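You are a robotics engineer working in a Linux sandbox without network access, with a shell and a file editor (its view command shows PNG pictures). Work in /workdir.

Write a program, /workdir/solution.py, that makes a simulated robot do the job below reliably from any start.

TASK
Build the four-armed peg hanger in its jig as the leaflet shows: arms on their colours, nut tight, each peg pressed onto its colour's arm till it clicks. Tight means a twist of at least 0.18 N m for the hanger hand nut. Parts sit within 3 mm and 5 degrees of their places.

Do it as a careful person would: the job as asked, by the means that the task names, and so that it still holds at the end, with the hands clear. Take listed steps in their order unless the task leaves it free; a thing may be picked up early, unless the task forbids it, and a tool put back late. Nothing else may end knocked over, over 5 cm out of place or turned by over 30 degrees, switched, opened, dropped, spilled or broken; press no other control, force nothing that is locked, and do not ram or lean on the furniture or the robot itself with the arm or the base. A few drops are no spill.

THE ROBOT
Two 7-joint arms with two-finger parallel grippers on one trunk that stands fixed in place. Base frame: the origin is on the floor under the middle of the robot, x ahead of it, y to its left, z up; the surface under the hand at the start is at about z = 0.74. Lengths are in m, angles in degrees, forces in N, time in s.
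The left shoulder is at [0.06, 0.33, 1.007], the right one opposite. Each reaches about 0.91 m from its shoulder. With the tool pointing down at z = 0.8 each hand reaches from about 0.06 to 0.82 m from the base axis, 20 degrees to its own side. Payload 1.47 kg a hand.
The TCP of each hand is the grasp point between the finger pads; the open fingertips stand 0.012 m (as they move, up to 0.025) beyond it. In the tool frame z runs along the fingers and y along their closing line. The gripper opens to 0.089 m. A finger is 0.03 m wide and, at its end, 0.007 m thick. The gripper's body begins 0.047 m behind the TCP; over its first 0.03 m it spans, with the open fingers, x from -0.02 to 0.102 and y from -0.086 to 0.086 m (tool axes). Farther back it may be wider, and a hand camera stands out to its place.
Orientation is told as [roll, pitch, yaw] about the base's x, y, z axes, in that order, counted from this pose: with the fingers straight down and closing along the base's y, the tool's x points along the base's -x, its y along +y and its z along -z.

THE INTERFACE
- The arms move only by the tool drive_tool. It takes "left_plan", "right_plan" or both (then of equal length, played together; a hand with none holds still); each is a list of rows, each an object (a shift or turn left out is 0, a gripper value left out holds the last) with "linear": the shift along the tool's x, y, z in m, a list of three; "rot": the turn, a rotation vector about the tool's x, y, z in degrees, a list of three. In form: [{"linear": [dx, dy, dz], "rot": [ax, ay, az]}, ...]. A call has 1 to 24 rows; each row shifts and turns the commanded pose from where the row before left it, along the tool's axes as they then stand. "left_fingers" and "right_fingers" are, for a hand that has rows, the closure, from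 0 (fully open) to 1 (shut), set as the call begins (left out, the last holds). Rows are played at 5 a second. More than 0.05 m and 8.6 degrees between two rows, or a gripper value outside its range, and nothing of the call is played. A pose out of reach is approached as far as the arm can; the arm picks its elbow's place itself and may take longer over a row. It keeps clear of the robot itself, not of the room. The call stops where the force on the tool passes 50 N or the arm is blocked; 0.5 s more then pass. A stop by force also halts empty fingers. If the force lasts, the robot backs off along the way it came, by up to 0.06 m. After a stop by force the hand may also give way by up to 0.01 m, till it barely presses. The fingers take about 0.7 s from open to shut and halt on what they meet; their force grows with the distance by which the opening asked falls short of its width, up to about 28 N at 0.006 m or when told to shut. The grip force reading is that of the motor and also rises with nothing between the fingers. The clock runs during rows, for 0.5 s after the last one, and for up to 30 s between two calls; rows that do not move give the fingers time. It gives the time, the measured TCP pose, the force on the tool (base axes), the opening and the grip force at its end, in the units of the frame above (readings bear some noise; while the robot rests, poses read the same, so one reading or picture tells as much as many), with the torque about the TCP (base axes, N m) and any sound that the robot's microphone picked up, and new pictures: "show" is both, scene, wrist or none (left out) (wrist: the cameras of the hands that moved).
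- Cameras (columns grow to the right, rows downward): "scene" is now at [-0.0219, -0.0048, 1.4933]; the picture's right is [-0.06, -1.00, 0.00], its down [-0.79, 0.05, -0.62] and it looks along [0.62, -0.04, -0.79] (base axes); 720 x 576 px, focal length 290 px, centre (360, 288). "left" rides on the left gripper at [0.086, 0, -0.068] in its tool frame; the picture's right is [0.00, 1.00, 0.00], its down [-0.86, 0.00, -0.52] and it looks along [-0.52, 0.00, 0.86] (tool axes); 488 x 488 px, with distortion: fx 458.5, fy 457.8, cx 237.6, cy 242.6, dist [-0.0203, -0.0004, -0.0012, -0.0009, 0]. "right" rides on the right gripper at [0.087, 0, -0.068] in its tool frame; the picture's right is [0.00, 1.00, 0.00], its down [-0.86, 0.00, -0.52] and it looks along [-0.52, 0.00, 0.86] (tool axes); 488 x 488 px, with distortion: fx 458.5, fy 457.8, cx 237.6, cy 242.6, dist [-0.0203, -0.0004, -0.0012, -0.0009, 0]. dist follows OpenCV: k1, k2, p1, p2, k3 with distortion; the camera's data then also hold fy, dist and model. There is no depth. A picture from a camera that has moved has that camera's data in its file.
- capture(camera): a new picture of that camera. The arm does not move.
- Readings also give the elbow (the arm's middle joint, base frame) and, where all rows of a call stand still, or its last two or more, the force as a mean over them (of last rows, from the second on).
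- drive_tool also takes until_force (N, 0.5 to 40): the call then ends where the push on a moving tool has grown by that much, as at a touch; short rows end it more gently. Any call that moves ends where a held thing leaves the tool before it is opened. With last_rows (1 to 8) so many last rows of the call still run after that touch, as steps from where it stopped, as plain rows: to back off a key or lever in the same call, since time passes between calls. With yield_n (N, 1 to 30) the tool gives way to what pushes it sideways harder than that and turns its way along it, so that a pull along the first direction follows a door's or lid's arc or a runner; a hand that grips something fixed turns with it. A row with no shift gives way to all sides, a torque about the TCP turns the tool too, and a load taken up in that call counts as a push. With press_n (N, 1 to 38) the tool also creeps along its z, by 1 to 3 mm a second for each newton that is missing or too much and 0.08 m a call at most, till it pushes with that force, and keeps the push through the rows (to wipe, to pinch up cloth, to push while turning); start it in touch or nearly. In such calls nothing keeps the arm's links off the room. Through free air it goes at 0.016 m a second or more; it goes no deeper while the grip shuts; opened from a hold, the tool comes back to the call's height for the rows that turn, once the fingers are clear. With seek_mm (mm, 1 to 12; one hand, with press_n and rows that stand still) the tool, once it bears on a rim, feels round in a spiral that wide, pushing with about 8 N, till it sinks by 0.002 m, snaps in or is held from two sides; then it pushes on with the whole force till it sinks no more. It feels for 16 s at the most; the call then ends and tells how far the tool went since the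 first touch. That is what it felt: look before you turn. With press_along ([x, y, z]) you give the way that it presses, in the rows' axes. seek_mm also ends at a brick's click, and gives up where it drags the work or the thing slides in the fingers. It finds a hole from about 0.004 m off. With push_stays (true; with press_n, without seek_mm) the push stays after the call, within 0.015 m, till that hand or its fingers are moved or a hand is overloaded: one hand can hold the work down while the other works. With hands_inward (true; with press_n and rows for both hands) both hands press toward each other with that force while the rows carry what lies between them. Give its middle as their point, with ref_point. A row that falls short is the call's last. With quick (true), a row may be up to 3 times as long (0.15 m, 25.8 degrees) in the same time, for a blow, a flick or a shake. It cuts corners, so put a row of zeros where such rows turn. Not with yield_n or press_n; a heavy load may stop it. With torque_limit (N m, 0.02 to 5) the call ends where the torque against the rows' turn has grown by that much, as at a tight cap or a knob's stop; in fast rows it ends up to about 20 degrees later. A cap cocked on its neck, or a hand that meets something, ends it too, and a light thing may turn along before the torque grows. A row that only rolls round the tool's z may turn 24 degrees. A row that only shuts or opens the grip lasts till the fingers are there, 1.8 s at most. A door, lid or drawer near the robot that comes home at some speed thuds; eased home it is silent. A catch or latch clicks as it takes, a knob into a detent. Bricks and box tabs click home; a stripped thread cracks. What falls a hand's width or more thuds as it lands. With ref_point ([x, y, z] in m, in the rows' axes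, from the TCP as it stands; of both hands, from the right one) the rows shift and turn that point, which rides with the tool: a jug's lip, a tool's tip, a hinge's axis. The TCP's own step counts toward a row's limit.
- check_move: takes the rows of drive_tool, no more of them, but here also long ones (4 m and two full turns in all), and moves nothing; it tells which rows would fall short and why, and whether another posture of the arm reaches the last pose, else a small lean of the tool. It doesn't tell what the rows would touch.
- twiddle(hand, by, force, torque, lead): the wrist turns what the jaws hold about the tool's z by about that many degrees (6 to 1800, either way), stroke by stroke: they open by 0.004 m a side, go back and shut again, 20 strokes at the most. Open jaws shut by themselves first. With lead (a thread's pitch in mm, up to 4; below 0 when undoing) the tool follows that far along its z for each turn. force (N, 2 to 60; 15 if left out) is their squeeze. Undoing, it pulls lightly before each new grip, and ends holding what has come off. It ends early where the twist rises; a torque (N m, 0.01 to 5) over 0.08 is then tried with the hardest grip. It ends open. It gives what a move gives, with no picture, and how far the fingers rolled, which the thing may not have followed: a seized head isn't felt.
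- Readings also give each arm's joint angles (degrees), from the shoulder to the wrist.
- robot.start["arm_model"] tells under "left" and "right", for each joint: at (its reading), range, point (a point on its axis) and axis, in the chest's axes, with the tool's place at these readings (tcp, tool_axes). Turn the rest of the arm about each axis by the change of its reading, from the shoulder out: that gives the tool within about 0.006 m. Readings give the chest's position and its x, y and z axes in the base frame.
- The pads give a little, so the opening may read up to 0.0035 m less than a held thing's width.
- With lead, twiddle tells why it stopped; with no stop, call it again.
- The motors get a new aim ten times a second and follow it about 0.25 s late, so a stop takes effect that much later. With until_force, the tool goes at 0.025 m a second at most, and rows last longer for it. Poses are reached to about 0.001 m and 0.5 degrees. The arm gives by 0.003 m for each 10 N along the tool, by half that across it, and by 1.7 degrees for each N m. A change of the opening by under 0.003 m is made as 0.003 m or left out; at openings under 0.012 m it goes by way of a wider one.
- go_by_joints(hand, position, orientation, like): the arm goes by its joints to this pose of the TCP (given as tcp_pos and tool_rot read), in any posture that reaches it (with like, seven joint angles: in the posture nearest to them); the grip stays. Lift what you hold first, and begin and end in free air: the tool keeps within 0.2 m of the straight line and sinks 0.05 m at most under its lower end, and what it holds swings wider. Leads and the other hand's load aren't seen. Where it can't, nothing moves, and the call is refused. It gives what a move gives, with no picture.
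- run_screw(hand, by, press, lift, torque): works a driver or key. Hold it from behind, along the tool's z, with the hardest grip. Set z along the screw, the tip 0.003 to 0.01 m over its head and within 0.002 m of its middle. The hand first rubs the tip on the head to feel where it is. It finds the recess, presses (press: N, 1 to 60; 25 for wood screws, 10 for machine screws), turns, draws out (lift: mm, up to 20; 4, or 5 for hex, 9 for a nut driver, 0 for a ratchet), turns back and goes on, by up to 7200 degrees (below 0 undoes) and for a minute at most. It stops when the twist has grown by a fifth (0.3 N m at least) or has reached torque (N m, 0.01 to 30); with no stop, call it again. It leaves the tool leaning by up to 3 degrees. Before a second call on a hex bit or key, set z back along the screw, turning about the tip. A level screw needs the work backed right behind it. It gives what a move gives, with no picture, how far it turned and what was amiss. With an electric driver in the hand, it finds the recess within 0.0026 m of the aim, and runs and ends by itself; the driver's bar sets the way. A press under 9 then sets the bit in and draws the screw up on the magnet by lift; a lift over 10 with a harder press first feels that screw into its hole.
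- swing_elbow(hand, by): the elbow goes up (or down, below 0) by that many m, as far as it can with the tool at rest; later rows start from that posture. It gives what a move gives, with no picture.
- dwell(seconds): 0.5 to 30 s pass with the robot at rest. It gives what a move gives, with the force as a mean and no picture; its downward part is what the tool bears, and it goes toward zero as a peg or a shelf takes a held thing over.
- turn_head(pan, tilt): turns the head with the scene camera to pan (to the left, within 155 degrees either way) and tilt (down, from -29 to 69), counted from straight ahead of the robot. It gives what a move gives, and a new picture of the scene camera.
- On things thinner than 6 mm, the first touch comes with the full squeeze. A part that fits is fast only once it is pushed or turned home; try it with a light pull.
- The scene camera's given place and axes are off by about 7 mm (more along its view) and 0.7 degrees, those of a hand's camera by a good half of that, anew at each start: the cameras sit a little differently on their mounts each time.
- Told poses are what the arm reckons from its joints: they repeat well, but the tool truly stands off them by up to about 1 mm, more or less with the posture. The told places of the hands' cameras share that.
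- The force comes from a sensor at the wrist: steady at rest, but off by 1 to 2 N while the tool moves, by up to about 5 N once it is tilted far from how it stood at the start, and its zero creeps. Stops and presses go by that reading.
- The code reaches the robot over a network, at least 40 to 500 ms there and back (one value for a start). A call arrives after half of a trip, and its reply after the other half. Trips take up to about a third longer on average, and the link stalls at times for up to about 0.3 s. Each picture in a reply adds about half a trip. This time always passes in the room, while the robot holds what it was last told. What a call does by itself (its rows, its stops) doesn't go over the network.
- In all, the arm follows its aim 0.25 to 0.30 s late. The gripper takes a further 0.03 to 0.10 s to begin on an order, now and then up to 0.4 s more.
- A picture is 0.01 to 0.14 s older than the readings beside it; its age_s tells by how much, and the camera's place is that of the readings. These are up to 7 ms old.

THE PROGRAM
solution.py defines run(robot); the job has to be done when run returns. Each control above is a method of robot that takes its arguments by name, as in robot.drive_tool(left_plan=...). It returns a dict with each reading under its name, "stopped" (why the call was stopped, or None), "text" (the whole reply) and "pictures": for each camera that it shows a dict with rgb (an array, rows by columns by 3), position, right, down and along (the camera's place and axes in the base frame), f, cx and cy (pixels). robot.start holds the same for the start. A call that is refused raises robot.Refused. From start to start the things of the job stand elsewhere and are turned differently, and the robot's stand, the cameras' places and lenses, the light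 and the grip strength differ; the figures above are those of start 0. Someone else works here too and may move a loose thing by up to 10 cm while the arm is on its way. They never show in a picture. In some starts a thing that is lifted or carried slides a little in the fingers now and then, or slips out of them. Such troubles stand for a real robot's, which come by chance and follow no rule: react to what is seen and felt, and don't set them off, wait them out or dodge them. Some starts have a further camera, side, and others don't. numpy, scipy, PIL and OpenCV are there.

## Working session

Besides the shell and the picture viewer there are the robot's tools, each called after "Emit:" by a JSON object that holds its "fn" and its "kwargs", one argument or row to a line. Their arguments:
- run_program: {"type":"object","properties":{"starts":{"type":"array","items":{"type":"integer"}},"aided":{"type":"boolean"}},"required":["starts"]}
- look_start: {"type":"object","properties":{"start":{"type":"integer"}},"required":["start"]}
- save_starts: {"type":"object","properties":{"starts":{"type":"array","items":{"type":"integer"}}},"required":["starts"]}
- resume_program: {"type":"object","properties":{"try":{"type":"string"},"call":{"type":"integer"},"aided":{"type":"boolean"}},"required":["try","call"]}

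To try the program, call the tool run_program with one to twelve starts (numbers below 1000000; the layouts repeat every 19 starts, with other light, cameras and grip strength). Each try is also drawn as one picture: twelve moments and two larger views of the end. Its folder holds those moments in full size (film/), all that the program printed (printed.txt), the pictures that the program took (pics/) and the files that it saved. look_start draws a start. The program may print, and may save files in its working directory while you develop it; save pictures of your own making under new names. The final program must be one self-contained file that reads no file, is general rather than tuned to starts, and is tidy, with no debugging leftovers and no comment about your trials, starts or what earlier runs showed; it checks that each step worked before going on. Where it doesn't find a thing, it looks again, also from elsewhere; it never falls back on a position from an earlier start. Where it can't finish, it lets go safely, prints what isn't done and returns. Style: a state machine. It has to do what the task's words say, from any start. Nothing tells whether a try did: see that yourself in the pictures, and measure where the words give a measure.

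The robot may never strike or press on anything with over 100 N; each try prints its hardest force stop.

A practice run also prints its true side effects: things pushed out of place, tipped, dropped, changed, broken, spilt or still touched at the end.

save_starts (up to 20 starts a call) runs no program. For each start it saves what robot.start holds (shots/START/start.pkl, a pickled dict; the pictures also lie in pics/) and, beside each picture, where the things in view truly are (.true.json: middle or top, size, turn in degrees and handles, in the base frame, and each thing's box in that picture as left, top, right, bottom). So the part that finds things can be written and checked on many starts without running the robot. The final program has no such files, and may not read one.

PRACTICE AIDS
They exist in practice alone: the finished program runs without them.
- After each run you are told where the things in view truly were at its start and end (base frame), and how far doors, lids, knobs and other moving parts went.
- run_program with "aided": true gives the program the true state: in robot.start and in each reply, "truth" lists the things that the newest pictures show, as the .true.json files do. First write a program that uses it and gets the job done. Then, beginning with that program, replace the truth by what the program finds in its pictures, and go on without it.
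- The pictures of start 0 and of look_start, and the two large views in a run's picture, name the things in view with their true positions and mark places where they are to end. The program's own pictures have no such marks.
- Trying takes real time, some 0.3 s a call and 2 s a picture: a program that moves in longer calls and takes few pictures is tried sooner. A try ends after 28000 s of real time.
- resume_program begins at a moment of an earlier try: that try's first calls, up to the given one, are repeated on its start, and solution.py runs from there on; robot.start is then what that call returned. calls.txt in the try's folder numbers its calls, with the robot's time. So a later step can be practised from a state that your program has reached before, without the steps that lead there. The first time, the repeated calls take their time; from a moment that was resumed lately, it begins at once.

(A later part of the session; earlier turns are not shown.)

```bash
cd /workdir && cat src/b_vision.py
```

```text
# ---------------------------------------------------------------- pictures

OPPONENT = {'yellow': (0.3, 0.7, -1), 'blue': (-0.8, -0.2, 1), 'green': (-0.5, 1, -0.5), 'pink': (0.6, -1, 0.4),
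            'orange': (1, -0.9, -0.1), 'wood': (1, 0, -1), 'white': (0, 0.2, 0.8), 'dark': (-0.33, -0.34, -0.33)}


class Picture:
    """A hand camera's picture, placed in the jig's frame, with its pixels sorted by colour."""

    def __init__(self, data, hand):
        self.hand, self.opening = hand, hand.opening
        axes = np.array([data['right'], data['down'], data['along']]).T
        self.told = frame(data['position'], Rotation.from_matrix(axes).as_matrix())
        self.told_tool = hand.told()
        self.focal = np.array([data['f'], data.get('fy', data['f'])])
        self.centre = np.array([data['cx'], data['cy']])
        self.distortion = np.array(data.get('dist', np.zeros(5)), float)
        self.raw = data['rgb']
        self.size = np.array(self.raw.shape[1::-1])
        self.develop()

    def develop(self):
        """Balance the white and find the place and the colours, by the hand's present calibration."""
        self.camera = inverse(self.hand.jig) @ self.told @ self.hand.mount
        self.tool = inverse(self.hand.jig) @ self.told @ inverse(self.hand.told_mount)
        self.to_camera = inverse(self.camera)
        self.rgb = cv2.GaussianBlur(self.raw.astype(np.float32), (0, 0), 0.7) * self.hand.white_gain.astype(np.float32)
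        hue, saturation, value = cv2.split(cv2.cvtColor(self.rgb, cv2.COLOR_RGB2HSV))
        chroma = saturation * value
        off_wood = hue - (29.5 + 11.5 * saturation)
        self.masks = {
            'yellow': (off_wood > 6.5) & (hue < 68) & (saturation > 0.25) & (chroma > 38),
            'blue': (hue > 185) & (hue < 235) & (saturation > 0.24) & (chroma > 12) & (chroma > 62 - 110 * saturation),
            'green': (hue > 72) & (hue < 155) & (saturation > 0.18) & (chroma > 14),
            'pink': ((hue > 305) | (hue < 8)) & (saturation > 0.2) & (chroma > 16),
            'orange': (off_wood < np.where(saturation > 0.5, -4.5, -11)) & (hue > 10) & (saturation > 0.27) & (chroma > 35),
            'wood': (abs(off_wood) < 6) & (saturation > 0.28) & (chroma > 22)}
        self.paleness = np.where(saturation < 0.2, value, 0)

    def project(self, points, to_camera=None):
        inside = apply(self.to_camera if to_camera is None else to_camera, points)
        depth = np.maximum(inside[..., 2], 5 * MM)
        x, y = np.clip(inside[..., 0] / depth, -2.5, 2.5), np.clip(inside[..., 1] / depth, -2.5, 2.5)
        k1, k2, p1, p2, k3 = self.distortion
        square = np.minimum(x * x + y * y, 1.0)
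        gain = 1 + square * (k1 + square * (k2 + square * k3))
        bent = np.stack([x * gain + 2 * p1 * x * y + p2 * (square + 2 * x * x),
                         y * gain + 2 * p2 * x * y + p1 * (square + 2 * y * y)], -1)
        return bent * self.focal + self.centre

    def rays(self, pixels):
        matrix = np.array([[self.focal[0], 0, self.centre[0]], [0, self.focal[1], self.centre[1]], [0, 0, 1]])
        flat = cv2.undistortPoints(np.reshape(pixels, (-1, 1, 2)).astype(float), matrix, self.distortion)[:, 0]
        return unit(np.c_[flat, np.ones(len(flat))]) @ self.camera[:3, :3].T

    def on_level(self, pixels, height):
        rays = self.rays(pixels)
        return self.camera[:3, 3] + rays * ((height - self.camera[2, 3]) / np.minimum(rays[:, 2], -0.05))[:, None]

    def shows(self, pixels, border=3):
        return ((pixels >= border) & (pixels <= self.size - 1 - border)).all(-1)

    def at(self, image, pixels):
        """An image's values at the nearest pixels."""
        column, row = np.moveaxis(np.clip(np.rint(pixels), 0, self.size - 1).astype(int), -1, 0)
        return image[row, column]

    def edges(self, colour, pixels, normals, reach):
        """Along each outward normal, how far off the colour's edge lies (pixels), and whether there is one."""
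        steps = np.arange(-reach - 4, reach + 4.25, 0.5)
        lines = (pixels[:, None] + normals[:, None] * steps[:, None]).astype(np.float32)
        signal = cv2.remap(self.rgb, lines, None, cv2.INTER_LINEAR) @ np.float32(OPPONENT[colour])
        fall = (signal[:, :-4] - signal[:, 4:])[:, 2:-2]
        places = steps[4:-4]
        if colour in self.masks:
            member = self.at(self.masks[colour], lines).astype(np.float32)
            member = ndimage.uniform_filter1d(member, 4, axis=1)
            evidence, least = member[:, 1:-7] - member[:, 7:-1], 0.45
        else:
            evidence, least = fall / np.maximum(abs(signal).max(1, keepdims=True), 20), 0.12
        evidence = evidence * (abs(places) <= reach + 0.5)
        best = np.argmax(evidence * (1 - 0.3 * abs(places) / reach), 1)
        weight = np.clip(fall, 0, None) * (abs(places - places[best, None]) <= 2)
        weight = np.clip(weight - 0.5 * weight.max(1, keepdims=True), 0, None)
        found = (evidence.max(1) > least) & (weight.max(1) > 2)
        return weight @ places / (weight.sum(1) + 1e-9), found


Edges = namedtuple('Edges', 'picture points targets normals')      # model points and where they are seen


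def misfit(edges, to_camera):
    return dot(edges.picture.project(edges.points, to_camera) - edges.targets, edges.normals)


def solve(errors, start, prior, scale, rounds=3):
    """Robust Gauss-Newton on pixel errors; prior holds the standard deviations of the unknowns about zero."""
    unknowns = start.copy()
    for _ in range(rounds):
        base = errors(unknowns)
        slope = np.stack([errors(unknowns + 1e-5 * axis) - base for axis in np.eye(len(start))], 1) / 1e-5
        weighted = slope.T / (1 + (base / scale) ** 2) ** 2
        unknowns -= np.linalg.solve(weighted @ slope + np.diag(prior ** -2.0), weighted @ base + unknowns / prior ** 2)
    return unknowns


# ---------------------------------------------------------------- the hub and the cameras' calibration

def seat_marks(colour):
    """Points on the edges of a coloured seat, and the outward directions there."""
    across, along = np.linspace(-10, 10, 12), np.linspace(15, 38, 14)
    marks = np.array([(13, y, 0, -1, 0, 0) for y in across]
                     + [(x, 12 * side, 0, 0, side, 0) for x in along for side in (1, -1)], float)
    rotation = turn('z', SEATS[colour])[:3, :3]
    return marks[:, :3] @ rotation.T * MM, marks[:, 3:] @ rotation.T


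def seat_edges(picture, to_camera, reach):
    found = []
    for colour in SEATS:
        points, outward = seat_marks(colour)
        pixels = picture.project(points, to_camera)
        along = unit(picture.project(points + MM * np.cross(outward, (0, 0, 1)), to_camera) - pixels)
        normals = along[:, ::-1] * (1, -1)
        normals *= np.sign(dot(normals, picture.project(points + MM * outward, to_camera) - pixels))[:, None]
        offsets, good = picture.edges(colour, pixels, normals, reach)
        good &= picture.shows(pixels)
        found.append((points[good], (pixels + normals * offsets[:, None])[good], normals[good]))
    return Edges(picture, *map(np.concatenate, zip(*found)))


def find_hub(picture, height):
    """The hub's edges and its pose in the picture's frame, from four colour patches in their order; or None."""
    spots = []
    for colour in SEATS:
        _, _, stats, centres = cv2.connectedComponentsWithStats(picture.masks[colour].astype(np.uint8))
        centres, areas = centres[1:], stats[1:, cv2.CC_STAT_AREA]
        if not (areas > 80).any():
            return None
        largest = np.argsort(-areas)[:min(14, (areas > 80).sum())]
        spots.append(picture.on_level(centres[largest], height) @ (1, 1j, 0))
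    pattern = 28 * MM * np.exp(1j * np.radians(list(SEATS.values())))
    groups = np.array(list(itertools.product(*spots)))
    middles = groups.mean(1)
    turns = np.angle((groups - middles[:, None]) @ pattern.conj())
    errors = abs(groups - middles[:, None] - pattern * np.exp(1j * turns[:, None])).max(1)
    best = errors.argmin()
    if errors[best] > 8 * MM:
        return None
    hub = shift(middles[best].real, middles[best].imag, height) @ turn('z', np.degrees(turns[best]))
    step = np.zeros(6)
    for reach in (10, 6, 3, 2):
        edges = seat_edges(picture, picture.to_camera @ hub @ nudge(step), reach)
        step = solve(lambda s: misfit(edges, picture.to_camera @ hub @ nudge(s)), step, spread(10, (0.5, 0.5, 10)), reach / 3)
    hub = hub @ nudge(step)
    return (edges, hub) if (abs(misfit(edges, picture.to_camera @ hub)) < 1).sum() > 90 else None


def calibrate(hand, pictures):
    """Fit the camera's mount, and the jig's place on its level, to the seats and posts as seen from several sides."""
    def errors(unknowns):
        mount, jig = nudge(unknowns[:6]), level @ nudge(unknowns[6:])
        misfits = [misfit(edges, inverse(edges.picture.told @ mount) @ jig) for edges in sightings]
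        return np.concatenate([each - np.clip(each, -1, 1).mean() for each in misfits])

    seats = [found[0] for found in (find_hub(picture, 0) for picture in pictures) if found]
    if len(seats) < 4:
        return False
    for reach in (None, 5, 2):
        sightings = list(seats)
        for picture in pictures if reach else ():
            blinds = screens(picture, POSTS, 'wood', np.eye(4), [(None, piece) for piece in CENTRE])
            edges = part_edges(picture, POSTS, 'wood', np.eye(4), blinds, reach)[0]
            sightings += [edges] if edges and len(edges.points) > 40 else []
        level, unknowns = hand.jig, np.r_[step_between(np.eye(4), hand.mount), np.zeros(6)]
        for scale in (2, 1) if reach else (20, 4, 1):
            unknowns = solve(errors, unknowns, np.r_[spread(5, 0.6), spread((20, 20, 0.01), (0.05, 0.05, 5))], scale)
        jig = level @ nudge(unknowns[6:])
        hand.mount, hand.jig = nudge(unknowns[:6]), frame(jig[:3, 3]) @ turn('z', heading(jig))
        for picture in pictures:
            picture.develop()
    return np.median(abs(errors(unknowns))) < 0.8


def white_gain(pictures):
    """The gains that make the bare parts of the hub grey."""
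    bare = np.concatenate([apply(turn('z', angle), box((28, 32, 36), (-4, 0, 4), [0])) for angle in (0, 90, 180, 270)])
    white = np.concatenate([picture.at(picture.raw, picture.project(bare)) for picture in pictures]) + 1.0
    return np.median(white.mean(1, keepdims=True) / white, 0)


# ---------------------------------------------------------------- measuring a part

Fit = namedtuple('Fit', 'pose support count')       # support: the share of the outline that is seen where it should be


def covered(picture, pieces):
    """The pixels that convex pieces take up."""
    mask = np.zeros(picture.raw.shape[:2], np.uint8)
    for piece in pieces:
        if apply(picture.to_camera, piece)[:, 2].min() > 5 * MM:
            cv2.fillConvexPoly(mask, cv2.convexHull(np.rint(picture.project(piece) * 16).astype(np.int32)), 1, shift=4)
    return mask


def outline(picture, shape, pose, spacing=4.0):
    """Points of a shape that lie on its outline in a picture, and the outward normals in the picture."""
    to_camera, points, normals = picture.to_camera @ pose, [], []
    for piece in shape.pieces:
        pixels = picture.project(piece, to_camera)
        ring = cv2.convexHull(pixels.astype(np.float32), returnPoints=False)[:, 0]
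        sides = pixels[np.roll(ring, -1)] - pixels[ring]
        reached = np.r_[0, np.cumsum(np.linalg.norm(sides, axis=1))]
        stations = np.arange(spacing / 2, reached[-1], max(spacing, reached[-1] / 250))
        side = np.searchsorted(reached, stations) - 1
        share = ((stations - reached[side]) / np.diff(reached)[side])[:, None]
        points.append(piece[ring[side]] * (1 - share) + piece[np.roll(ring, -1)[side]] * share)
        normals.append(unit(sides[side, ::-1] * (1, -1)))
    points, normals = np.concatenate(points), np.concatenate(normals)
    own = covered(picture, [apply(pose, piece) for piece in shape.pieces])
    pixels = picture.project(points, to_camera)
    outer = (picture.at(own, pixels + 2 * normals) == 0) & (picture.at(own, pixels + 4 * normals) == 0)
    return points[outer], normals[outer]


def rims(picture, shape, pose):
    """Points on the rims of the holes that face the camera, and the normals that lead out of the holes."""
    to_camera, points, normals = picture.to_camera @ pose, [np.zeros((0, 3))], [np.zeros((0, 2))]
    ring = lathe([(1 / MM, 0)], sides=14)
    for x, z, radius, side in shape.rims:
        if side * unit(inverse(to_camera)[:3, 3] - (x, 0, z))[2] > 0.45:
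            points.append((x, 0, z) + radius * ring)
            pixels = picture.project(points[-1], to_camera)
            across = unit(np.roll(pixels, 1, 0) - np.roll(pixels, -1, 0))[:, ::-1] * (1, -1)
            normals.append(across * np.sign(dot(across, pixels - pixels.mean(0)))[:, None])
    return np.concatenate(points), np.concatenate(normals)


def hidden(eye, points, planes, behind):
    """Which lines of sight to points pass through a convex piece before them or, with behind, anywhere."""
    start = (planes[:, :3] @ eye + planes[:, 3])[:, None]
    rate = planes[:, :3] @ (points - eye).T
    crossing = -start / np.where(abs(rate) < 1e-12, 1e-12, rate)
    enters = np.where(rate < 0, crossing, 0).max(0)
    leaves = np.where(rate >= 0, crossing, np.inf).min(0)
    return (enters < leaves) & (behind | (enters < 1 - 3 * MM / np.linalg.norm(points - eye, axis=1)))


def screens(picture, shape, colour, pose, others):
    """What may hide a part or blend with it: the fingers and the other (colour, piece) pairs near the line of sight."""
    eye, found = picture.camera[:3, 3], []
    middle = apply(pose, shape.middle[None])[0] - eye
    fingers = [(None, apply(picture.tool, piece)) for piece in finger_pieces(picture.opening) + knuckle_pieces(picture.opening)]
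    for tint, piece in fingers + others:
        centre = piece.mean(0)
        size = np.linalg.norm(piece - centre, axis=1).max()
        widths = np.arcsin(np.minimum(1, [(shape.size + 15 * MM) / np.linalg.norm(middle), size / np.linalg.norm(centre - eye)]))
        if dot(unit(middle), unit(centre - eye)) > np.cos(widths.sum()):
            planes = np.unique(ConvexHull(piece).equations.round(6), axis=0) - (0, 0, 0, 0.7 * MM)
            found.append((planes, tint == colour))
    return found


def part_edges(picture, shape, colour, pose, blinds, reach):
    """The edges of a part that are found near where they should be, and how many were looked for."""
    found, sought = [], 0
    for signal, (points, normals) in ((colour, outline(picture, shape, pose)), ('dark', rims(picture, shape, pose))):
        placed = apply(pose, points)
        pixels = picture.project(placed)
        usable = picture.shows(pixels, 6)
        for planes, blends in blinds:
            usable &= ~hidden(picture.camera[:3, 3], placed, planes, blends and signal != 'dark')
        points, pixels, normals = points[usable], pixels[usable], normals[usable]
        if len(points) and (signal != 'dark' or reach < 5):
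            offsets, good = picture.edges(signal, pixels, normals, reach)
            found.append((points[good], (pixels + normals * offsets[:, None])[good], normals[good]))
            sought += len(points)
    return (Edges(picture, *map(np.concatenate, zip(*found))) if found else None), sought


def measure(shape, colour, guess, doubt, pictures, others, reaches=(10, 6, 3, 2), axes=None):
    """Fit a part's outline to pictures, from a guess whose errors, in its own or the given axes, are about doubt."""
    def moved(step):
        return guess @ nudge(step) if axes is None else axes @ nudge(step) @ inverse(axes) @ guess

    def errors(step):
        pose = moved(step)
        return np.concatenate([misfit(edges, edges.picture.to_camera @ pose) for edges in sightings])

    blinds = [screens(picture, shape, colour, guess, others) for picture in pictures]
    best = np.zeros(6)
    slack = shape.roughness * max(picture.focal[0] / gap(picture.camera, guess)[0] for picture in pictures)
    for reach in np.add(reaches, round(slack)):
        found = [part_edges(picture, shape, colour, moved(best), blind, reach) for picture, blind in zip(pictures, blinds)]
        sightings = [edges for edges, _ in found if edges and len(edges.points)]
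        if not sightings:
            return Fit(guess, 0.0, 0)
        best = solve(errors, best, doubt / 2, reach / 2.5)
    count = int((abs(errors(best)) < 1.2 + slack).sum())
    return Fit(moved(best), count / sum(sought for _, sought in found), count)


def likeness(shape, pose, pictures):
    """How well the holes and studs that a pose lets see stand out from the smooth faces."""
    score = 0.0
    for picture in pictures:
        eye = apply(inverse(pose), picture.camera[None, :3, 3])[0]
        for x, z, side in shape.marks:
            pixels = picture.project(apply(pose, lathe([(1.5, z), (3, z), (4.5, z)], x, 12)))
            if side * unit(eye - (x * MM, 0, z * MM))[2] > 0.3 and picture.shows(pixels).all():
                brightness = picture.at(picture.rgb, pixels).max(1)
                score += np.clip(brightness.std() / brightness.mean() / 0.05 - 1, -1, 1)
    return score


# ---------------------------------------------------------------- finding a part

def unexplained(picture, colour, others):
    """The pixels of a colour that no known thing accounts for, and the pixels behind which something may hide."""
    fingers = [apply(picture.tool, piece) for piece in finger_pieces(picture.opening) + knuckle_pieces(picture.opening)]
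    grow = np.ones((7, 7), np.uint8)
    alike = cv2.dilate(covered(picture, [piece for tint, piece in others if tint in (colour, 'any')]), grow)
    blind = cv2.dilate(covered(picture, fingers + [piece for _, piece in others]), grow)
    mask = white_discs(picture) if colour == 'white' else picture.masks[colour].astype(np.uint8)
    mask = cv2.morphologyEx(mask & ~alike, cv2.MORPH_OPEN, np.ones((3, 3), np.uint8))
    return cv2.morphologyEx(mask, cv2.MORPH_CLOSE, np.ones((5, 5), np.uint8)), blind


def white_discs(picture):
    """Pale patches about the plate's size that stand out from their surroundings at some brightness."""
    discs = np.zeros(picture.paleness.shape, np.uint8)
    for level in np.geomspace(60, 205, 14):
        pale = cv2.morphologyEx((picture.paleness > level).astype(np.uint8), cv2.MORPH_OPEN, np.ones((3, 3), np.uint8))
        for contour in cv2.findContours(pale, cv2.RETR_EXTERNAL, cv2.CHAIN_APPROX_SIMPLE)[0]:
            if cv2.contourArea(contour) > 400:
                flat = np.float32(picture.on_level(contour[:, 0], BOARD_Z)[:, :2])
                radius = cv2.minEnclosingCircle(flat)[1]
                if 33 * MM < radius < 62 * MM and cv2.contourArea(flat) > 0.4 * np.pi * radius ** 2:
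                    disc = cv2.fillConvexPoly(np.zeros_like(discs), cv2.convexHull(contour), 1)
                    if np.median(picture.paleness[disc > 0]) > 1.2 * level:
                        discs |= disc
    return discs


def carve(points, views):
    """For each point, how many views show the colour there; 0 where a view shows something else."""
    votes = np.zeros(len(points), int)
    alive = np.arange(len(points))
    for picture, mask, blind in views:
        pixels = picture.project(points[alive])
        inside = picture.shows(pixels, 0)
        hit = inside & (picture.at(mask, pixels) > 0)
        votes[alive[hit]] += 1
        near = picture.at(cv2.dilate(mask, np.ones((5, 5), np.uint8)) | blind, pixels) > 0
        votes[alive[inside & ~near]] = 0
        alive = alive[near | ~inside]
    return votes


def clumps(points, votes, spacing):
    """The groups of neighbouring points with votes, the best seen first."""
    points, votes = points[votes > 0], votes[votes > 0]
    if not len(points):
        return []
    cells = np.floor((points - points.min(0)) / (2.5 * spacing)).astype(int)
    grid = np.zeros(cells.max(0) + 1, bool)
    grid[tuple(cells.T)] = True
    labels = ndimage.label(grid, np.ones((3, 3, 3)))[0][tuple(cells.T)]
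    weights = np.bincount(labels, votes ** 2)
    return [points[labels == label] for label in np.argsort(-weights) if (labels == label).sum() >= 12]


def recognise(shape, colour, clump, pictures, others):
    """The pose of a part that fills a clump of points, out of all the ways in which it may lie."""
    middle = clump.mean(0)
    along = np.linalg.svd((clump - middle) * (1, 1, 0.5), full_matrices=False)[2][0]
    across = unit(np.cross((1e-3, 0, 1), along))
    extent = np.percentile((clump - middle) @ along, (0.5, 99.5))
    slack = shape.size - np.ptp(extent) / 2
    fits = []
    for offset in (0, -slack, slack) if shape is ARM and abs(slack) > 6 * MM else (0,):
        place = frame(middle + (extent.mean() + offset) * along, np.c_[along, across, np.cross(along, across)])
        for posture in shape.postures:
            guess = place @ posture @ frame(-shape.middle)
            fits.append(measure(shape, colour, guess, spread(8, 25), pictures, others, (14, 9, 5, 2)))
    fits.sort(key=lambda fit: -fit.support * fit.count)
    twins = [measure(shape, colour, fit.pose @ flip, spread(4, 10), pictures, others, (5, 3, 2))
             for fit in fits[:2] for flip in shape.look_alikes]
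    most = max(fit.count for fit in twins) + 1
    return max(twins, key=lambda fit: fit.support + fit.count / most + 0.04 * likeness(shape, fit.pose, pictures))


def leaflet_points(foot, low, high):
    """Points over a leaflet that leans back from the y axis of foot, between two values of y."""
    x, y = (grid.ravel() for grid in np.meshgrid(np.arange(-2 * MM, 0.3, 1.4 * MM), np.arange(low, high, 1.4 * MM)))
    return apply(foot, np.c_[x, y, TABLE_Z + np.minimum((x + 4 * MM) * LEAFLET_SLOPE, LEAFLET_HEIGHT)])


def find_leaflet(pictures):
    """Points over the leaflet and its stand, from the line where its paper meets the table; or None."""
    points = []
    for picture in pictures:
        paper = cv2.morphologyEx((picture.paleness > 75).astype(np.uint8), cv2.MORPH_OPEN, np.ones((3, 3), np.uint8))
        border = (cv2.dilate(picture.masks['wood'].astype(np.uint8), np.ones((5, 5), np.uint8)) & paper) > 0
        if border.any():
            points.append(picture.on_level(np.argwhere(border)[:, ::-1], TABLE_Z))
    points = np.concatenate(points + [np.zeros((0, 3))])
    points = points[(points[:, 0] > 0.15) & (points[:, 0] < 0.42) & (abs(points[:, 1]) < 0.4)]
    best = 0, None, None
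    for angle in np.arange(-25, 25.1, 0.5):
        depth, width = apply(turn('z', -angle), points)[:, :2].T
        counts, steps = np.histogram(depth, np.arange(0.1, 0.5, 2 * MM))
        counts = np.convolve(counts, (1, 1, 1), 'same')
        if counts.max() > best[0]:
            foot = steps[counts.argmax()] + MM
            best = counts.max(), turn('z', angle) @ shift(foot), width[abs(depth - foot) < 3 * MM]
    count, place, widths = best
    if count < 300:
        return None
    low, high = np.percentile(widths, (0.5, 99.5))
    unseen = max(0.0, LEAFLET_WIDTH - (high - low)) + 10 * MM
    return leaflet_points(place, low - unseen, high + unseen)
```

```bash
cd /workdir && cat src/c_robot.py src/d_scene.py
```

```text
# ---------------------------------------------------------------- the robot

FULL_OPENING = 89 * MM
UPPER_ARM, FOREARM, FOREARM_KINK, WRIST_OFFSET, TOOL_LENGTH = 0.2977, 0.3512, np.radians(12.75), 0.076, 0.247
ROW_SHIFT, ROW_TURN, CALL_ROWS = 0.045, 8.2, 24
OWN_SIDE = (-0.21, 0.5)     # how far a hand may go to its side of the jig's middle: clear of the other, over the table

# spare reach (m), the wrist's bend and the last joint's turn (degrees), and the elbow's height over the shoulder
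Posture = namedtuple('Posture', 'spare bend twist elbow')


class Trouble(Exception):
    """A step did not go as it should."""


class Lost(Trouble):
    """The part is not as it was thought to be."""


class Dropped(Trouble):
    """The held part is no longer in the hand."""


def fingertip(opening):
    """How far the fingertips stand beyond the TCP."""
    return np.sqrt(0.055 ** 2 - (opening / 2 - 0.009) ** 2) - 0.030


def finger_pieces(opening):
    inner, tip = opening / 2 / MM, fingertip(opening) / MM
    return [box((-16, 16), (side * inner, side * (inner + thick)), (tip - start, tip - end))
            for side in (1, -1) for thick, start, end in ((7, 0, 8), (13, 7.5, 40))]


def knuckle_pieces(opening):
    inner, tip = opening / 2 / MM, fingertip(opening) / MM
    wide = 57 + 0.7 * inner
    return [np.concatenate([box((-half, half), [side * y], [z]) for y, z in outline])
            for side in (1, -1) for half, outline in (
                (15, [(inner, tip - 40), (inner + 13, tip - 40), (inner + 31, tip - 57), (inner + 5, tip - 70)]),
                (9, [(inner + 29, tip - 54), (wide, -39), (wide, -48), (52, -70), (20, -55)]))]


BODY = [np.concatenate([box((-24, 24), (-52, 52), [-46]), box((-38, 38), (-46, 46), [-150])]),
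        box((-57, -30), (-17, 17), (-120, -78)), box((66, 104), (-20, 20), (-98, -47)),
        box((24, 66), (-8, 8), (-125, -47)), lathe([(54, -150), (54, -290)], sides=12)]


class Hand:
    """One arm: where its tool is, what it can reach, and its moves, all in the jig's frame."""

    def __init__(self, robot, name):
        self.robot, self.name = robot, name
        self.side = 1 if name == 'left' else -1
        self.reply = robot.start
        self.shoulder = np.add(robot.start['chest position'], robot.start['arm_model'][name]['point'][0])
        self.jig = np.eye(4)            # the jig in the base frame, as this arm reckons it
        self.mount = np.eye(4)          # the true camera in the told camera's frame
        self.told_mount = np.eye(4)     # the told camera in the tool's frame
        self.offset = np.zeros(6)       # tool as told by the camera's data, less tool as told by the readings
        self.white_gain = np.ones(3)
        self.aim = self.told()
        self.sounds = ''
        self.parked = False
        self.learn_mount([Picture(robot.start['pictures'][name], self)])

    def learn_mount(self, pictures):
        mounts = np.array([inverse(picture.told_tool) @ picture.told for picture in pictures])
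        self.told_mount = frame(mounts[:, :3, 3].mean(0), Rotation.from_matrix(mounts[:, :3, :3]).mean().as_matrix())

    def reading(self, name):
        return self.reply[f'{self.name}_{name}']

    def told(self):
        rotation = Rotation.from_euler('xyz', self.reading('tool_rot'), degrees=True).as_matrix()
        return frame(self.reading('tcp_pos'), rotation) @ DOWN

    def corrected(self, pose, sign):
        rotation = Rotation.from_rotvec(sign * self.offset[3:]).as_matrix() @ pose[:3, :3]
        return frame(pose[:3, 3] + sign * self.offset[:3], rotation)

    @property
    def pose(self):
        return inverse(self.jig) @ self.corrected(self.told(), 1)

    @property
    def aimed(self):
        return inverse(self.jig) @ self.corrected(self.aim, 1)

    @property
    def opening(self):
        return self.reading('grip_width')

    @property
    def camera(self):
        """The true camera in the tool's frame."""
        return self.told_mount @ self.mount

    def posture(self, poses):
        """How the arm stands at poses, with its elbow up."""
        poses = self.jig @ poses
        x, z = poses[..., :3, 0], poses[..., :3, 2]
        flange = poses[..., :3, 3] - TOOL_LENGTH * z - self.shoulder
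        forearm = unit(flange * (1, 1, 0))
        for _ in range(5):
            outward = unit(forearm - dot(forearm, z)[..., None] * z)
            wrist = flange - WRIST_OFFSET * outward
            span = np.linalg.norm(wrist, axis=-1)
            fold = np.arccos(np.clip((span ** 2 + FOREARM ** 2 - UPPER_ARM ** 2) / (2 * span * FOREARM), -1, 1))
            rise = (np.arcsin(wrist[..., 2] / span) - fold - FOREARM_KINK)[..., None]
            forearm = np.cos(rise) * unit(wrist * (1, 1, 0)) + np.sin(rise) * (0, 0, 1)
        bend = np.degrees(np.arccos(np.clip(dot(forearm, z), -1, 1)))
        twist = np.degrees(np.arctan2(dot(np.cross(outward, x), z), dot(outward, x)))
        elbow = wrist[..., 2] - FOREARM * np.sin(rise[..., 0] + FOREARM_KINK)
        return Posture(np.minimum(UPPER_ARM + FOREARM - span, span - 0.2), bend, twist, elbow)

    def strain(self, poses):
        """0 for an easy pose, growing toward the arm's limits, infinite beyond them."""
        spare, bend, twist, _ = self.posture(poses)
        tool, flange = self.side * poses[..., 1, 3], self.side * (poses[..., 1, 3] - TOOL_LENGTH * poses[..., 1, 2])
        inmost, outmost = np.minimum(tool, flange), np.maximum(tool, flange)
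        cost = (2 * np.clip(1 - spare / 0.04, 0, None) ** 2 + 2 * np.clip((35 - bend) / 15, 0, None) ** 2
                + 2 * np.clip((abs(twist) - 140) / 25, 0, None) ** 2 + np.clip(inmost / OWN_SIDE[0], 0, None) ** 2)
        within = (spare > 0.006) & (bend > 18) & (bend < 150) & (abs(twist) < 165)
        return np.where(within & (inmost > OWN_SIDE[0]) & (outmost < OWN_SIDE[1]), cost, np.inf)

    def call(self, control, **arguments):
        """Make a call that moves this hand, take in its readings and keep track of the commanded pose."""
        try:
            self.reply = getattr(self.robot, control)(**arguments)
        except self.robot.Refused as refusal:
            self.aim = self.told()
            raise Trouble(f'a move was refused: {refusal}')
        self.sounds += ' '.join(line for line in self.reply['text'].splitlines() if line.startswith('heard'))
        stopped = self.reply['stopped']
        distance, angle = gap(self.aim, self.told())
        if stopped:
            self.aim = self.told()
        elif np.linalg.norm(self.reading('force')) < 3:
            self.aim = self.told() if distance > 6 * MM or angle > 3 or control == 'twiddle' else \
                self.aim @ nudge(0.35 * step_between(self.aim, self.told()))
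        if stopped and 'left the tool' in stopped:
            raise Dropped('it left the fingers')
        return stopped

    def drive(self, poses, row_shift=ROW_SHIFT, rest=0, opening=None, **options):
        """Go through poses in straight steps, then rest for some rows. Tells why it stopped, or None."""
        aims = [self.aim]
        for pose in poses:
            start, goal = aims[-1], self.corrected(self.jig @ pose, -1)
            distance, angle = gap(start, goal)
            count = int(max(distance / row_shift, angle / ROW_TURN)) + 1
            step = step_between(start, goal)
            aims += [start @ nudge(step * (index + 1) / count) for index in range(count)]
        aims += [aims[-1]] * rest
        if opening is not None:
            options[f'{self.name}_fingers'] = float(np.clip(1 - opening / FULL_OPENING, 0, 1))
        for first in range(0, len(aims) - 1, CALL_ROWS):
            part = aims[first:first + CALL_ROWS + 1]
            steps = [step_between(a, b).round(7) for a, b in zip(part, part[1:])]
            rows = [{'linear': step[:3].tolist(), 'rot': np.degrees(step[3:]).tolist()} for step in steps]
            self.aim = part[-1]
            stopped = self.call('drive_tool', **{f'{self.name}_plan': rows}, **options)
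            if stopped:
                return stopped
        return None

    def move(self, poses, **options):
        """Go through poses in free air."""
        stopped = self.drive(poses, **options)
        if stopped or gap(self.pose, poses[-1])[0] > 12 * MM:
            raise Trouble(f'the {self.name} hand did not get where it was sent: {stopped}')

    def touch(self, goal, force, row_shift=4 * MM):
        """Go straight toward a pose until the tool meets a force. Tells whether it did."""
        start = self.aim
        way = unit(self.jig[:3, :3] @ (goal - self.aimed)[:3, 3])
        if not self.drive([goal], row_shift=row_shift, until_force=force):
            return False
        self.aim = frame(way * dot(way, (self.told() - start)[:3, 3])) @ start
        return True

    def lift_elbow(self):
        """Bring the elbow back up if it has swung out to the side."""
        sunk = self.shoulder[2] + self.posture(self.pose).elbow - self.reading('elbow')[2]
        if sunk > 0.025:
            self.call('swing_elbow', hand=self.name, by=round(float(sunk), 3))

    def grip(self, opening):
        self.drive([], rest=2, opening=opening)

    def settle(self, goal, tolerance=0.4 * MM):
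        """Work off what is left of a move's error."""
        for attempt in range(4):
            distance, angle = gap(self.pose, goal)
            if distance < tolerance * (1 + attempt / 3) and angle < 0.3 + 0.05 * attempt:
                return
            error = step_between(self.pose, goal)
            self.drive([self.aimed @ nudge(0.6 * error) if attempt else goal], rest=1)

    def sweep(self, start, goal):
        """Poses along a straight move whose turn keeps the last joint inside its range."""
        tilt = swing(start[:3, 2], goal[:3, 2])
        tilted = frame(rotation=Rotation.from_rotvec(tilt).as_matrix() @ start[:3, :3])
        short = heading(inverse(tilted) @ goal)
        wanted = self.posture(goal).twist - self.posture(start).twist
        roll = short + 360 * np.round((wanted - short) / 360)
        distance = np.linalg.norm(goal[:3, 3] - start[:3, 3])
        count = int(max(distance / ROW_SHIFT, np.hypot(roll, np.degrees(np.linalg.norm(tilt))) / ROW_TURN)) + 1
        return [frame(start[:3, 3] + share * (goal[:3, 3] - start[:3, 3]),
                      Rotation.from_rotvec(share * tilt).as_matrix() @ start[:3, :3]) @ turn('z', share * roll)
                for share in np.arange(1, count + 1) / count]

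    def look(self):
        """A new picture from this hand's camera."""
        picture = Picture(self.robot.capture(camera=self.name)['pictures'][self.name], self)
        tool, told = picture.told @ inverse(self.told_mount), self.told()
        offset = np.r_[tool[:3, 3] - told[:3, 3], Rotation.from_matrix(tool[:3, :3] @ told[:3, :3].T).as_rotvec()]
        if np.linalg.norm(offset[:3]) < 5 * MM:
            self.offset = offset
        return picture


# ---------------------------------------------------------------- the room that the hands have

CELL = 2 * MM
CRUISE = 30 * MM        # the least height of the TCP on longer ways
AREA_FROM, AREA_TO = np.array([-0.36, -0.66]), np.array([0.52, 0.66])


class Relief:
    """The highest thing over each spot of the table."""

    def __init__(self, pieces):
        heights = np.full(np.rint((AREA_TO - AREA_FROM) / CELL).astype(int), TABLE_Z, np.float32)
        for piece in sorted(pieces, key=lambda piece: piece[:, 2].max()):
            outline = cv2.convexHull(np.rint((piece[:, 1::-1] - AREA_FROM[::-1]) / CELL * 16).astype(np.int32))
            cv2.fillConvexPoly(heights, outline, float(piece[:, 2].max()), shift=4)
        self.heights = heights
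        self.grown = {}

    @staticmethod
    def cells(points):
        limit = np.rint((AREA_TO - AREA_FROM) / CELL) - 1
        return tuple(np.moveaxis(np.clip(np.rint((points[..., :2] - AREA_FROM) / CELL), 0, limit).astype(int), -1, 0))

    def add(self, points):
        np.maximum.at(self.heights, self.cells(points), points[:, 2])
        self.grown = {}

    def under(self, points, margin):
        """The greatest height within a margin of each point."""
        radius = int(round(margin / CELL))
        if radius not in self.grown:
            disc = cv2.getStructuringElement(cv2.MORPH_ELLIPSE, (2 * radius + 1,) * 2)
            self.grown[radius] = cv2.dilate(self.heights, disc)
        return self.grown[radius][self.cells(points)]

    def room(self, poses, points, margin):
        """How far each pose could sink before one of its points meets something."""
        poses = np.reshape(poses, (-1, 4, 4)).astype(np.float32)
        room = []
        for first in range(0, len(poses), 200):
            placed = apply(poses[first:first + 200], points.astype(np.float32))
            room.append((placed[..., 2] - self.under(placed, margin)).min(-1))
        return np.concatenate(room) if room else np.zeros(0)


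class Gripper:
    """Points on the gripper's surface at one opening."""
    made = {}
    body = surface_points(BODY, 13 * MM)

    def __new__(cls, opening):
        key = int(round(opening / (2 * MM)))
        if key not in cls.made:
            cls.made[key] = gripper = super().__new__(cls)
            gripper.fingers = surface_points(finger_pieces(2 * MM * key), 5 * MM)
            gripper.knuckles = surface_points(knuckle_pieces(2 * MM * key), 7 * MM)
        return cls.made[key]

    def room(self, relief, poses, extra=0.0):
        """How far each pose could sink and still keep a safe distance from everything."""
        return np.min([relief.room(poses, self.fingers, 2 * MM + extra) - 1.5 * MM,
                       relief.room(poses, self.knuckles, 6 * MM + extra) - 4 * MM,
                       relief.room(poses, self.body, 10 * MM + extra) - 6 * MM], 0)


def viewpoints(hand, points, distance, count, relief):
    """Reachable, free tool poses from which the camera sees points from different sides, in a handy order."""
    tilts = [(0, 0), (12, 0), (-12, 0), (24, 0), (-24, 0), (36, 0), (-36, 0), (0, 12), (0, -12), (0, 24), (0, -24)]
    poses = np.array([turn('z', yaw) @ DOWN @ turn('yx', tilt) for yaw in range(0, 360, 15) for tilt in tilts])
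    cameras = poses @ hand.camera
    looks = cameras[:, :3, 2]
    eyes = points.mean(0) - distance * looks
    poses[:, :3, 3] = eyes - cameras[:, :3, 3]
    sight = points[:, None] + (eyes[:, None, None] - points[:, None]) * np.linspace(0.1, 0.9, 40)[:, None]
    blocked = (relief.under(sight, 0) > sight[..., 2]).any(-1).mean(-1)
    slant = np.degrees(np.arccos(-looks[:, 2]))
    costs = hand.strain(poses) + ((180 - lean(poses)) / 24) ** 2 + 5 * blocked + np.clip(slant - 40, 0, None) / 4
    costs[Gripper(FULL_OPENING).room(relief, poses, 10 * MM) < 10 * MM] = np.inf
    twists = hand.posture(poses).twist - hand.posture(hand.pose).twist
    chosen, ranks = [], costs + abs(twists) / 150
    while len(chosen) < count and ranks.min() < np.inf:
        chosen.append(ranks.argmin())
        apart = np.degrees(np.arccos(np.clip(looks @ looks[chosen].T, -1, 1))).min(1)
        ranks = np.where(apart > 12, costs - np.minimum(apart, 48) / 10, np.inf)
    chosen.sort(key=lambda index: twists[index])
    return poses[chosen[::-1] if chosen and abs(twists[chosen[-1]]) < abs(twists[chosen[0]]) else chosen]


def route(hand, goal, opening, relief, load=None):
    """Poses that lead to a goal: up as far as need be, across, and down. load holds a carried part's points."""
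    start, gripper = hand.aimed, Gripper(opening)
    shoulder = apply(inverse(hand.jig), hand.shoulder[None])[0]

    def within_reach(pose):
        inward = unit((shoulder - pose[:3, 3]) * (1, 1, 0))
        return frame(1.1 * max(0.0, 6 * MM - hand.posture(pose).spare) * inward) @ pose

    def room(poses):
        room = gripper.room(relief, poses, 6 * MM)
        return room if load is None else np.minimum(room, relief.room(poses, load, 10 * MM))

    best = None
    lowest = CRUISE if gap(start, goal)[0] > 40 * MM else -np.inf
    for upright in (False, True):
        for level in np.arange(max(min(start[2, 3], goal[2, 3]), lowest), 0.4, 0.015):
            corners = [raised(pose, max(0.0, level - pose[2, 3])) for pose in (start, goal)]
            if upright:
                corners[1:1] = [frame(pose[:3, 3], Rotation.from_rotvec(swing(pose[:3, 2], -np.eye(3)[2])).as_matrix()
                                      @ pose[:3, :3]) for pose in corners]
            corners = [within_reach(pose) for pose in corners]
            across = [corners[0]] + [pose for a, b in zip(corners, corners[1:]) for pose in hand.sweep(a, b)]
            between = [a @ nudge(step_between(a, b) * share) for a, b in zip(across, across[1:]) for share in (1 / 3, 2 / 3)]
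            if room(np.array(across + between)).min() > 6 * MM:
                spare, bend, twist, _ = hand.posture(np.array(across))
                fault = max(0, 15 - bend.min()) + max(0, abs(twist).max() - 170) + max(0, -spare.min() / MM)
                if best is None or fault < best[0]:
                    best = fault, across + [goal]
                break
        if best and best[0] == 0:
            break
    if best is None:
        raise Trouble('no free way')
    path = [start] + best[1]
    return [b for a, b in zip(path, path[1:]) if max(gap(a, b)) > 1e-6] or [goal]
```

```bash
cd /workdir && cat src/e_world.py src/f_plan.py
```

```text
# ---------------------------------------------------------------- what lies where

FLAT = spread((3, 3, 0.2), (0.3, 0.3, 10))      # the doubt about a part that stands on a known level


class Part:
    """A part of the hanger. pose is None while its place is unknown."""

    def __init__(self, shape, colour):
        self.shape, self.colour = shape, colour
        self.pose = None
        self.doubt = None       # standard deviations of the pose
        self.seat = None        # where it sits in the hanger, once it is there
        self.inspected = False  # whether the pose is good enough to plan a grasp
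        self.last_seen = np.zeros(3)

    def __str__(self):
        return f'{self.colour} {self.shape.name}'

    def forget(self):
        if self.pose is not None:
            self.last_seen = self.pose[:3, 3]
        self.pose, self.seat, self.inspected = None, None, False

    def blocks(self):
        return [apply(self.pose, block) for block in self.shape.blocks]


class World:
    """The jig, the leaflet and the parts, as far as they have been seen."""

    def __init__(self):
        self.arms = {colour: Part(ARM, colour) for colour in SEATS}
        self.hub = Part(HUB, 'white')
        self.hub.pose = np.eye(4)
        self.plate, self.nut = Part(PLATE, 'white'), Part(NUT, 'orange')
        self.pegs = [Part(PEG, colour) for colour in PEG_ORDER for _ in STUDS]
        self.parts = [*self.arms.values(), self.plate, self.nut, *self.pegs]
        self.leaflet = leaflet_points(shift(0.16), -0.45, 0.45)     # as near as it may stand, until it is seen

    def landmark(self, part):
        """What a part is put on, or next to."""
        return self.arms[part.colour] if part.shape is PEG else self.plate if part.shape is NUT else self.hub

    def seen(self, but=None):
        return [part for part in (self.hub, *self.parts) if part.pose is not None and part is not but]

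    def others(self, but=None):
        """Everything that may hide a part, as (colour, piece)."""
        return ([(None, piece) for piece in JIG + HUB_PINS]
                + [(colour, apply(turn('z', angle), box((13, 45), (-12, 12), (-6, 0)))) for colour, angle in SEATS.items()]
                + [(part.colour, block) for part in self.seen(but) for block in part.blocks()])

    def relief(self, but=None):
        relief = Relief([BOARD] + JIG + HUB_PINS + RACK_PINS)
        for part in self.seen(but):
            relief.add(apply(part.pose, part.shape.skin))
        relief.add(self.leaflet)
        return relief

    def measure(self, part, guess, doubt, pictures, blinds=(), **options):
        return measure(part.shape, part.colour, guess, doubt, pictures, self.others(part) + list(blinds), **options)

    def read_rack(self, pictures):
        """Take missing pegs from the rack's pins that are seen to bear one of their colour."""
        head = box((-3, 3), (-4, 0, 4), (20, 30, 40, 46, 52))
        for pose in RACK:
            if any(np.linalg.norm(part.pose[:3, 3] - pose[:3, 3]) < 15 * MM for part in self.seen()):
                continue
            views = [(picture, picture.project(apply(pose, head))) for picture in pictures]
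            views = [(picture, pixels) for picture, pixels in views if picture.shows(pixels).all()]
            shares = {colour: sorted(picture.at(picture.masks[colour], pixels).mean() for picture, pixels in views)
                      for colour in SEATS}
            colour = max(shares, key=lambda colour: sum(shares[colour]))
            missing = [peg for peg in self.pegs if peg.pose is None and peg.colour == colour]
            if missing and len(views) > 1 and shares[colour][-2] > 0.7:
                missing[0].pose, missing[0].doubt, missing[0].inspected = pose, FLAT, True

    def take_stock(self, pictures):
        """Find the loose parts anew in pictures of the whole table."""
        loose = [part for part in self.parts if part.seat is None]
        for part in loose:
            part.forget()
        self.read_rack(pictures)
        for part in loose:
            for clump in self.traces(part, pictures)[:4] if part.pose is None else ():
                middle = clump.mean(0)
                showing = [picture for picture in pictures if picture.shows(picture.project(middle[None]), 30).all()]
                showing.sort(key=lambda picture: np.linalg.norm(picture.camera[:3, 3] - middle))
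                if showing and self.identify(part, clump, showing[:4]):
                    break

    def traces(self, part, pictures, around=None):
        """Clumps of a part's colour that no known thing explains, anywhere on the table or around a point."""
        if around is None:
            spacing, low, high = 4 * MM, SEARCH_FROM, SEARCH_TO
        else:
            spacing, low, high = 2.5 * MM, around[:2] - part.shape.size - 40 * MM, around[:2] + part.shape.size + 40 * MM
        spots = np.stack(np.meshgrid(*map(np.arange, low, high, (spacing, spacing)), [0.0]), -1).reshape(-1, 3)
        leaflet = Relief([])
        leaflet.add(self.leaflet)
        spots = spots[leaflet.under(spots, 0) < TABLE_Z + 15 * MM]
        ground, top = Relief([BOARD]).under(spots, 0), self.relief(part).under(spots, 16 * MM)
        heights = np.arange(spacing / 2, 0.056 if part.shape is PEG else 0.03, spacing)[:, None, None] * (0, 0, 1)
        spots = np.concatenate([spots + ground[:, None] * (0, 0, 1), (spots + top[:, None] * (0, 0, 1))[top > -15 * MM]])
        points = (spots + heights).reshape(-1, 3).astype(np.float32)
        others = self.others(part)
        views = [(picture, *unexplained(picture, part.colour, others)) for picture in pictures]
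        votes = carve(points, views)
        found = clumps(points, np.where(votes >= min(2, len(pictures)), votes, 0), spacing)
        return [clump for clump in found if 0.3 < np.ptp(clump, axis=0).max() / (2 * part.shape.size) < 1.7]

    def identify(self, part, clump, pictures):
        """Take a clump for a part if the part's outline fits it."""
        fit = recognise(part.shape, part.colour, clump, pictures, self.others(part))
        if fit.support < 0.6 or fit.count < 40 or apply(fit.pose, part.shape.cloud)[:, 2].min() < TABLE_Z - 6 * MM:
            return False
        if part.shape is NUT and lean(fit.pose) > 90:
            fit = fit._replace(pose=fit.pose @ shift(z=2 * NUT.middle[2]) @ turn('x', 180))
        part.pose, part.doubt = fit.pose, spread(1, 2)
        level = BOARD_Z if fit.pose[2, 3] > (BOARD_Z + TABLE_Z) / 2 else TABLE_Z
        if lean(fit.pose) < 7 and abs(fit.pose[2, 3] - level) < 2.5 * MM:
            flat = self.measure(part, shift(*fit.pose[:2, 3], level) @ turn('z', heading(fit.pose)), FLAT, pictures)
            if flat.support > fit.support - 0.1:
                part.pose, part.doubt = flat.pose, FLAT
        return True


# ---------------------------------------------------------------- choosing grasps

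APPROACH = 45 * MM      # the last stretch to a part, along the fingers
SPARE_OPENING = 14 * MM
RELEASE_OPENING = 9 * MM

# pose: the tool in the held part's frame; reach: the same before the jaws have turned the part flat between them
Grasp = namedtuple('Grasp', 'pose reach width cost')
Option = namedtuple('Option', 'cost hand grasp')


def grasps_at(axes, centre, depth, width, cost, pitches, skews=(0,)):
    """Grasps from the z side of axes, closing along their y, with the fingertips depth (mm) beyond centre (mm)."""
    found = []
    for flip, pitch, skew in itertools.product((0, 180), pitches, skews):
        pivot = shift(*np.multiply(centre, MM)) @ axes
        tool = turn('y', pitch) @ turn('z', flip) @ DOWN @ shift(z=depth(abs(np.radians(pitch))) * MM - fingertip(width * MM))
        found.append(Grasp(pivot @ tool, pivot @ turn('x', skew) @ tool, width * MM, cost + (pitch / 35) ** 2 + abs(skew) / 6))
    return found


def above(height):
    """The depth that keeps the fingertips' corners no more than height (mm) under the centre, whatever the pitch."""
    return lambda pitch: (height - 15 * np.sin(pitch)) / np.cos(pitch)


def arm_grasps():
    found = []
    for x in (0, -15, 15, -30, 30, -45, 45, -58, 58):
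        found += grasps_at(np.eye(4), (x, 0, 5), above(3.2), 18, (x / 35) ** 2, (0, 14, -14, 26, -26), (0, 12, -12, 24, -24))
    for (x, cost), side in itertools.product(((-36, 1), (-50, 2), (5.5, 2), (45.5, 3)), (90, -90)):
        for depth, extra in ((5, 0), (1, 1), (-2, 3)):
            found += grasps_at(turn('x', side), (x, 0, 5), above(depth), 10, cost + extra, (0,), (0, 15, -15, 30, -30, 45, -45))
    return found


def round_grasps(centre, depths, width, pitches):
    return [grasp for yaw in range(0, 180, 15) for depth, cost in depths
            for grasp in grasps_at(turn('z', yaw), centre, depth, width, cost, pitches)]


GRASPS = {
    ARM: arm_grasps(),
    PLATE: round_grasps((0, 0, 9), [(above(3.4), 0)], 28, (0, 12, -12)),
    NUT: round_grasps((0, 0, 8), [(above(5), 0), (above(1), 1)], 31, (0, 15, -15, 30, -30))
    + round_grasps((0, 0, 8), [(lambda pitch: 4, 1)], 31, (45, -45, 60, -60)),
    PEG: grasps_at(np.eye(4), (0, 0, 42), lambda pitch: 11, 12, 0, (0, 12, -12, 24, -24, 36, -36, 48, -48))
    + grasps_at(turn('z', 90), (0, 0, 42), above(4.5), 14, 4, (42, -42, 54, -54))}

# How a part may be let go on the board: its tilt about x then, the tilt at which it comes to rest, and the cost.
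LAYINGS = {
    ARM: [(0, 0, 0)] + [(side * tilt, side * rest, cost) for side in (1, -1)
                        for tilt, rest, cost in ((22, 0, 1), (42, 0, 2), (90, 90, 15), (105, 90, 17), (137, 137, 30))],
    PLATE: [(0, 0, 0), (20, 0, 3)],
    NUT: [(0, 0, 0), (20, 0, 3), (40, 0, 5)],
    PEG: [(0, 0, 0), (90, 90, 20), (-90, -90, 20)]}


def open_width(grasp):
    """The opening with which a part is approached."""
    return grasp.width + SPARE_OPENING + gap(grasp.pose, grasp.reach)[1] * 0.25 * MM


def backed(poses, distance=APPROACH):
    return poses @ shift(z=-distance)


def effort(hand, poses):
    """The cost of holding the tool in poses."""
    tilt = 180 - lean(poses)
    return hand.strain(poses) + np.where(tilt < 52, (tilt / 30) ** 2, np.inf)


def access(hand, poses, openings, relief):
    """The cost of working at poses: within reach, and free at both openings and on the way in along the fingers."""
    costs = effort(hand, poses) + hand.strain(backed(poses)) / 4
    for opening, distance in [(openings[0], 0.0)] + [(openings[1], share * APPROACH) for share in (0, 0.3, 1)]:
        left = np.flatnonzero(costs < np.inf)
        costs[left[Gripper(opening).room(relief, backed(poses[left], distance)) < 0]] = np.inf
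    left = np.flatnonzero(costs < np.inf)
    costs[left[Gripper(openings[1]).room(relief, poses[left], 4 * MM) < 0]] += 1.5
    return costs


def pick_options(hands, part, relief):
    """Every grasp with which a hand can take a part where it lies, the cheapest first."""
    options, alike = [], {}
    for grasp in GRASPS[part.shape]:
        alike.setdefault((grasp.width, round(open_width(grasp), 3)), []).append(grasp)
    for hand, (openings, grasps) in itertools.product(hands, alike.items()):
        costs = access(hand, part.pose @ np.array([grasp.reach for grasp in grasps]), openings, relief)
        options += [Option(cost + grasp.cost + hand.parked / 2, hand, grasp)
                    for cost, grasp in zip(costs, grasps) if cost < np.inf]
    return sorted(options, key=lambda option: option.cost)


def best_seat(hand, part, grasp, seats, relief):
    """The cost and the pose of the best of the seats for a part in a grasp."""
    askew = 180 - lean(grasp.pose)
    if part.shape is NUT and askew > 4 or part.shape is PEG and (askew > 40 or abs(grasp.pose[1, 1]) < 0.9):
        return np.inf, None
    costs = access(hand, seats @ grasp.pose, (grasp.width, grasp.width + RELEASE_OPENING), relief)
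    return costs.min(), seats[costs.argmin()]


def direct_option(part, options, seats, relief):
    """The option that takes a part to a seat most easily, with the whole cost; or None."""
    best = None
    for option in options:
        if best and option.cost >= best.cost:
            break
        cost = option.cost + best_seat(option.hand, part, option.grasp, seats, relief)[0]
        if cost < (best.cost if best else np.inf):
            best = option._replace(cost=cost)
    return best


def stopovers(hands, part, seats, relief):
    """Poses in which a part may be let go on a free spot of the board, and the cost of going on from each."""
    shape = part.shape
    onward = [(hand, np.array([grasp.pose for grasp in GRASPS[shape] if grasp.cost < 2
                               and best_seat(hand, part, grasp, seats, relief)[0] < np.inf])) for hand in hands]
    spots = np.array([shift(x, y, BOARD_Z) @ turn('z', yaw) for x in np.arange(-0.12, 0.12, 0.03)
                      for y in np.arange(-0.33, 0.34, 0.03) for yaw in range(0, 360, 30)])
    poses, costs = [], []
    for tilt, rest, cost in LAYINGS[shape]:
        let_go, rested = (raised(tilted, -apply(tilted, shape.cloud)[:, 2].min())
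                          for tilted in (turn('x', angle) @ frame(-shape.middle) for angle in (tilt, rest)))
        placed = apply(spots @ rested, shape.cloud[::4])
        on_board = ((placed[..., :2] > BOARD[0, :2] + 12 * MM) & (placed[..., :2] < BOARD[-1, :2] - 12 * MM)).all((1, 2))
        free = spots[on_board & (relief.under(placed, 26 * MM).max(1) < BOARD_Z + MM)]
        further = np.full(len(free), 12.0)
        for hand, tools in onward if rest == 0 and len(free) else ():
            if len(tools):
                further = np.minimum(further, effort(hand, (free @ rested)[:, None] @ tools).min(1))
        cramped = relief.under(apply(free, shape.middle[None])[:, 0], 76 * MM) > -40 * MM
        poses.append(free @ let_go)
        costs.append(cost + further + 3 * cramped)
    return np.concatenate(poses), np.concatenate(costs)


def best_stopover(hand, grasp, poses, costs, relief):
    """The cost and the pose of the best of the stopovers for a part in a grasp."""
    order = np.argsort(costs + effort(hand, poses @ grasp.pose))[:150]
    tools = raised(poses[order] @ grasp.pose, 2 * MM)
    totals = costs[order] + access(hand, tools, (grasp.width, grasp.width + 4 * MM), relief)
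    return (totals.min(), poses[order[totals.argmin()]]) if len(order) else (np.inf, None)
```

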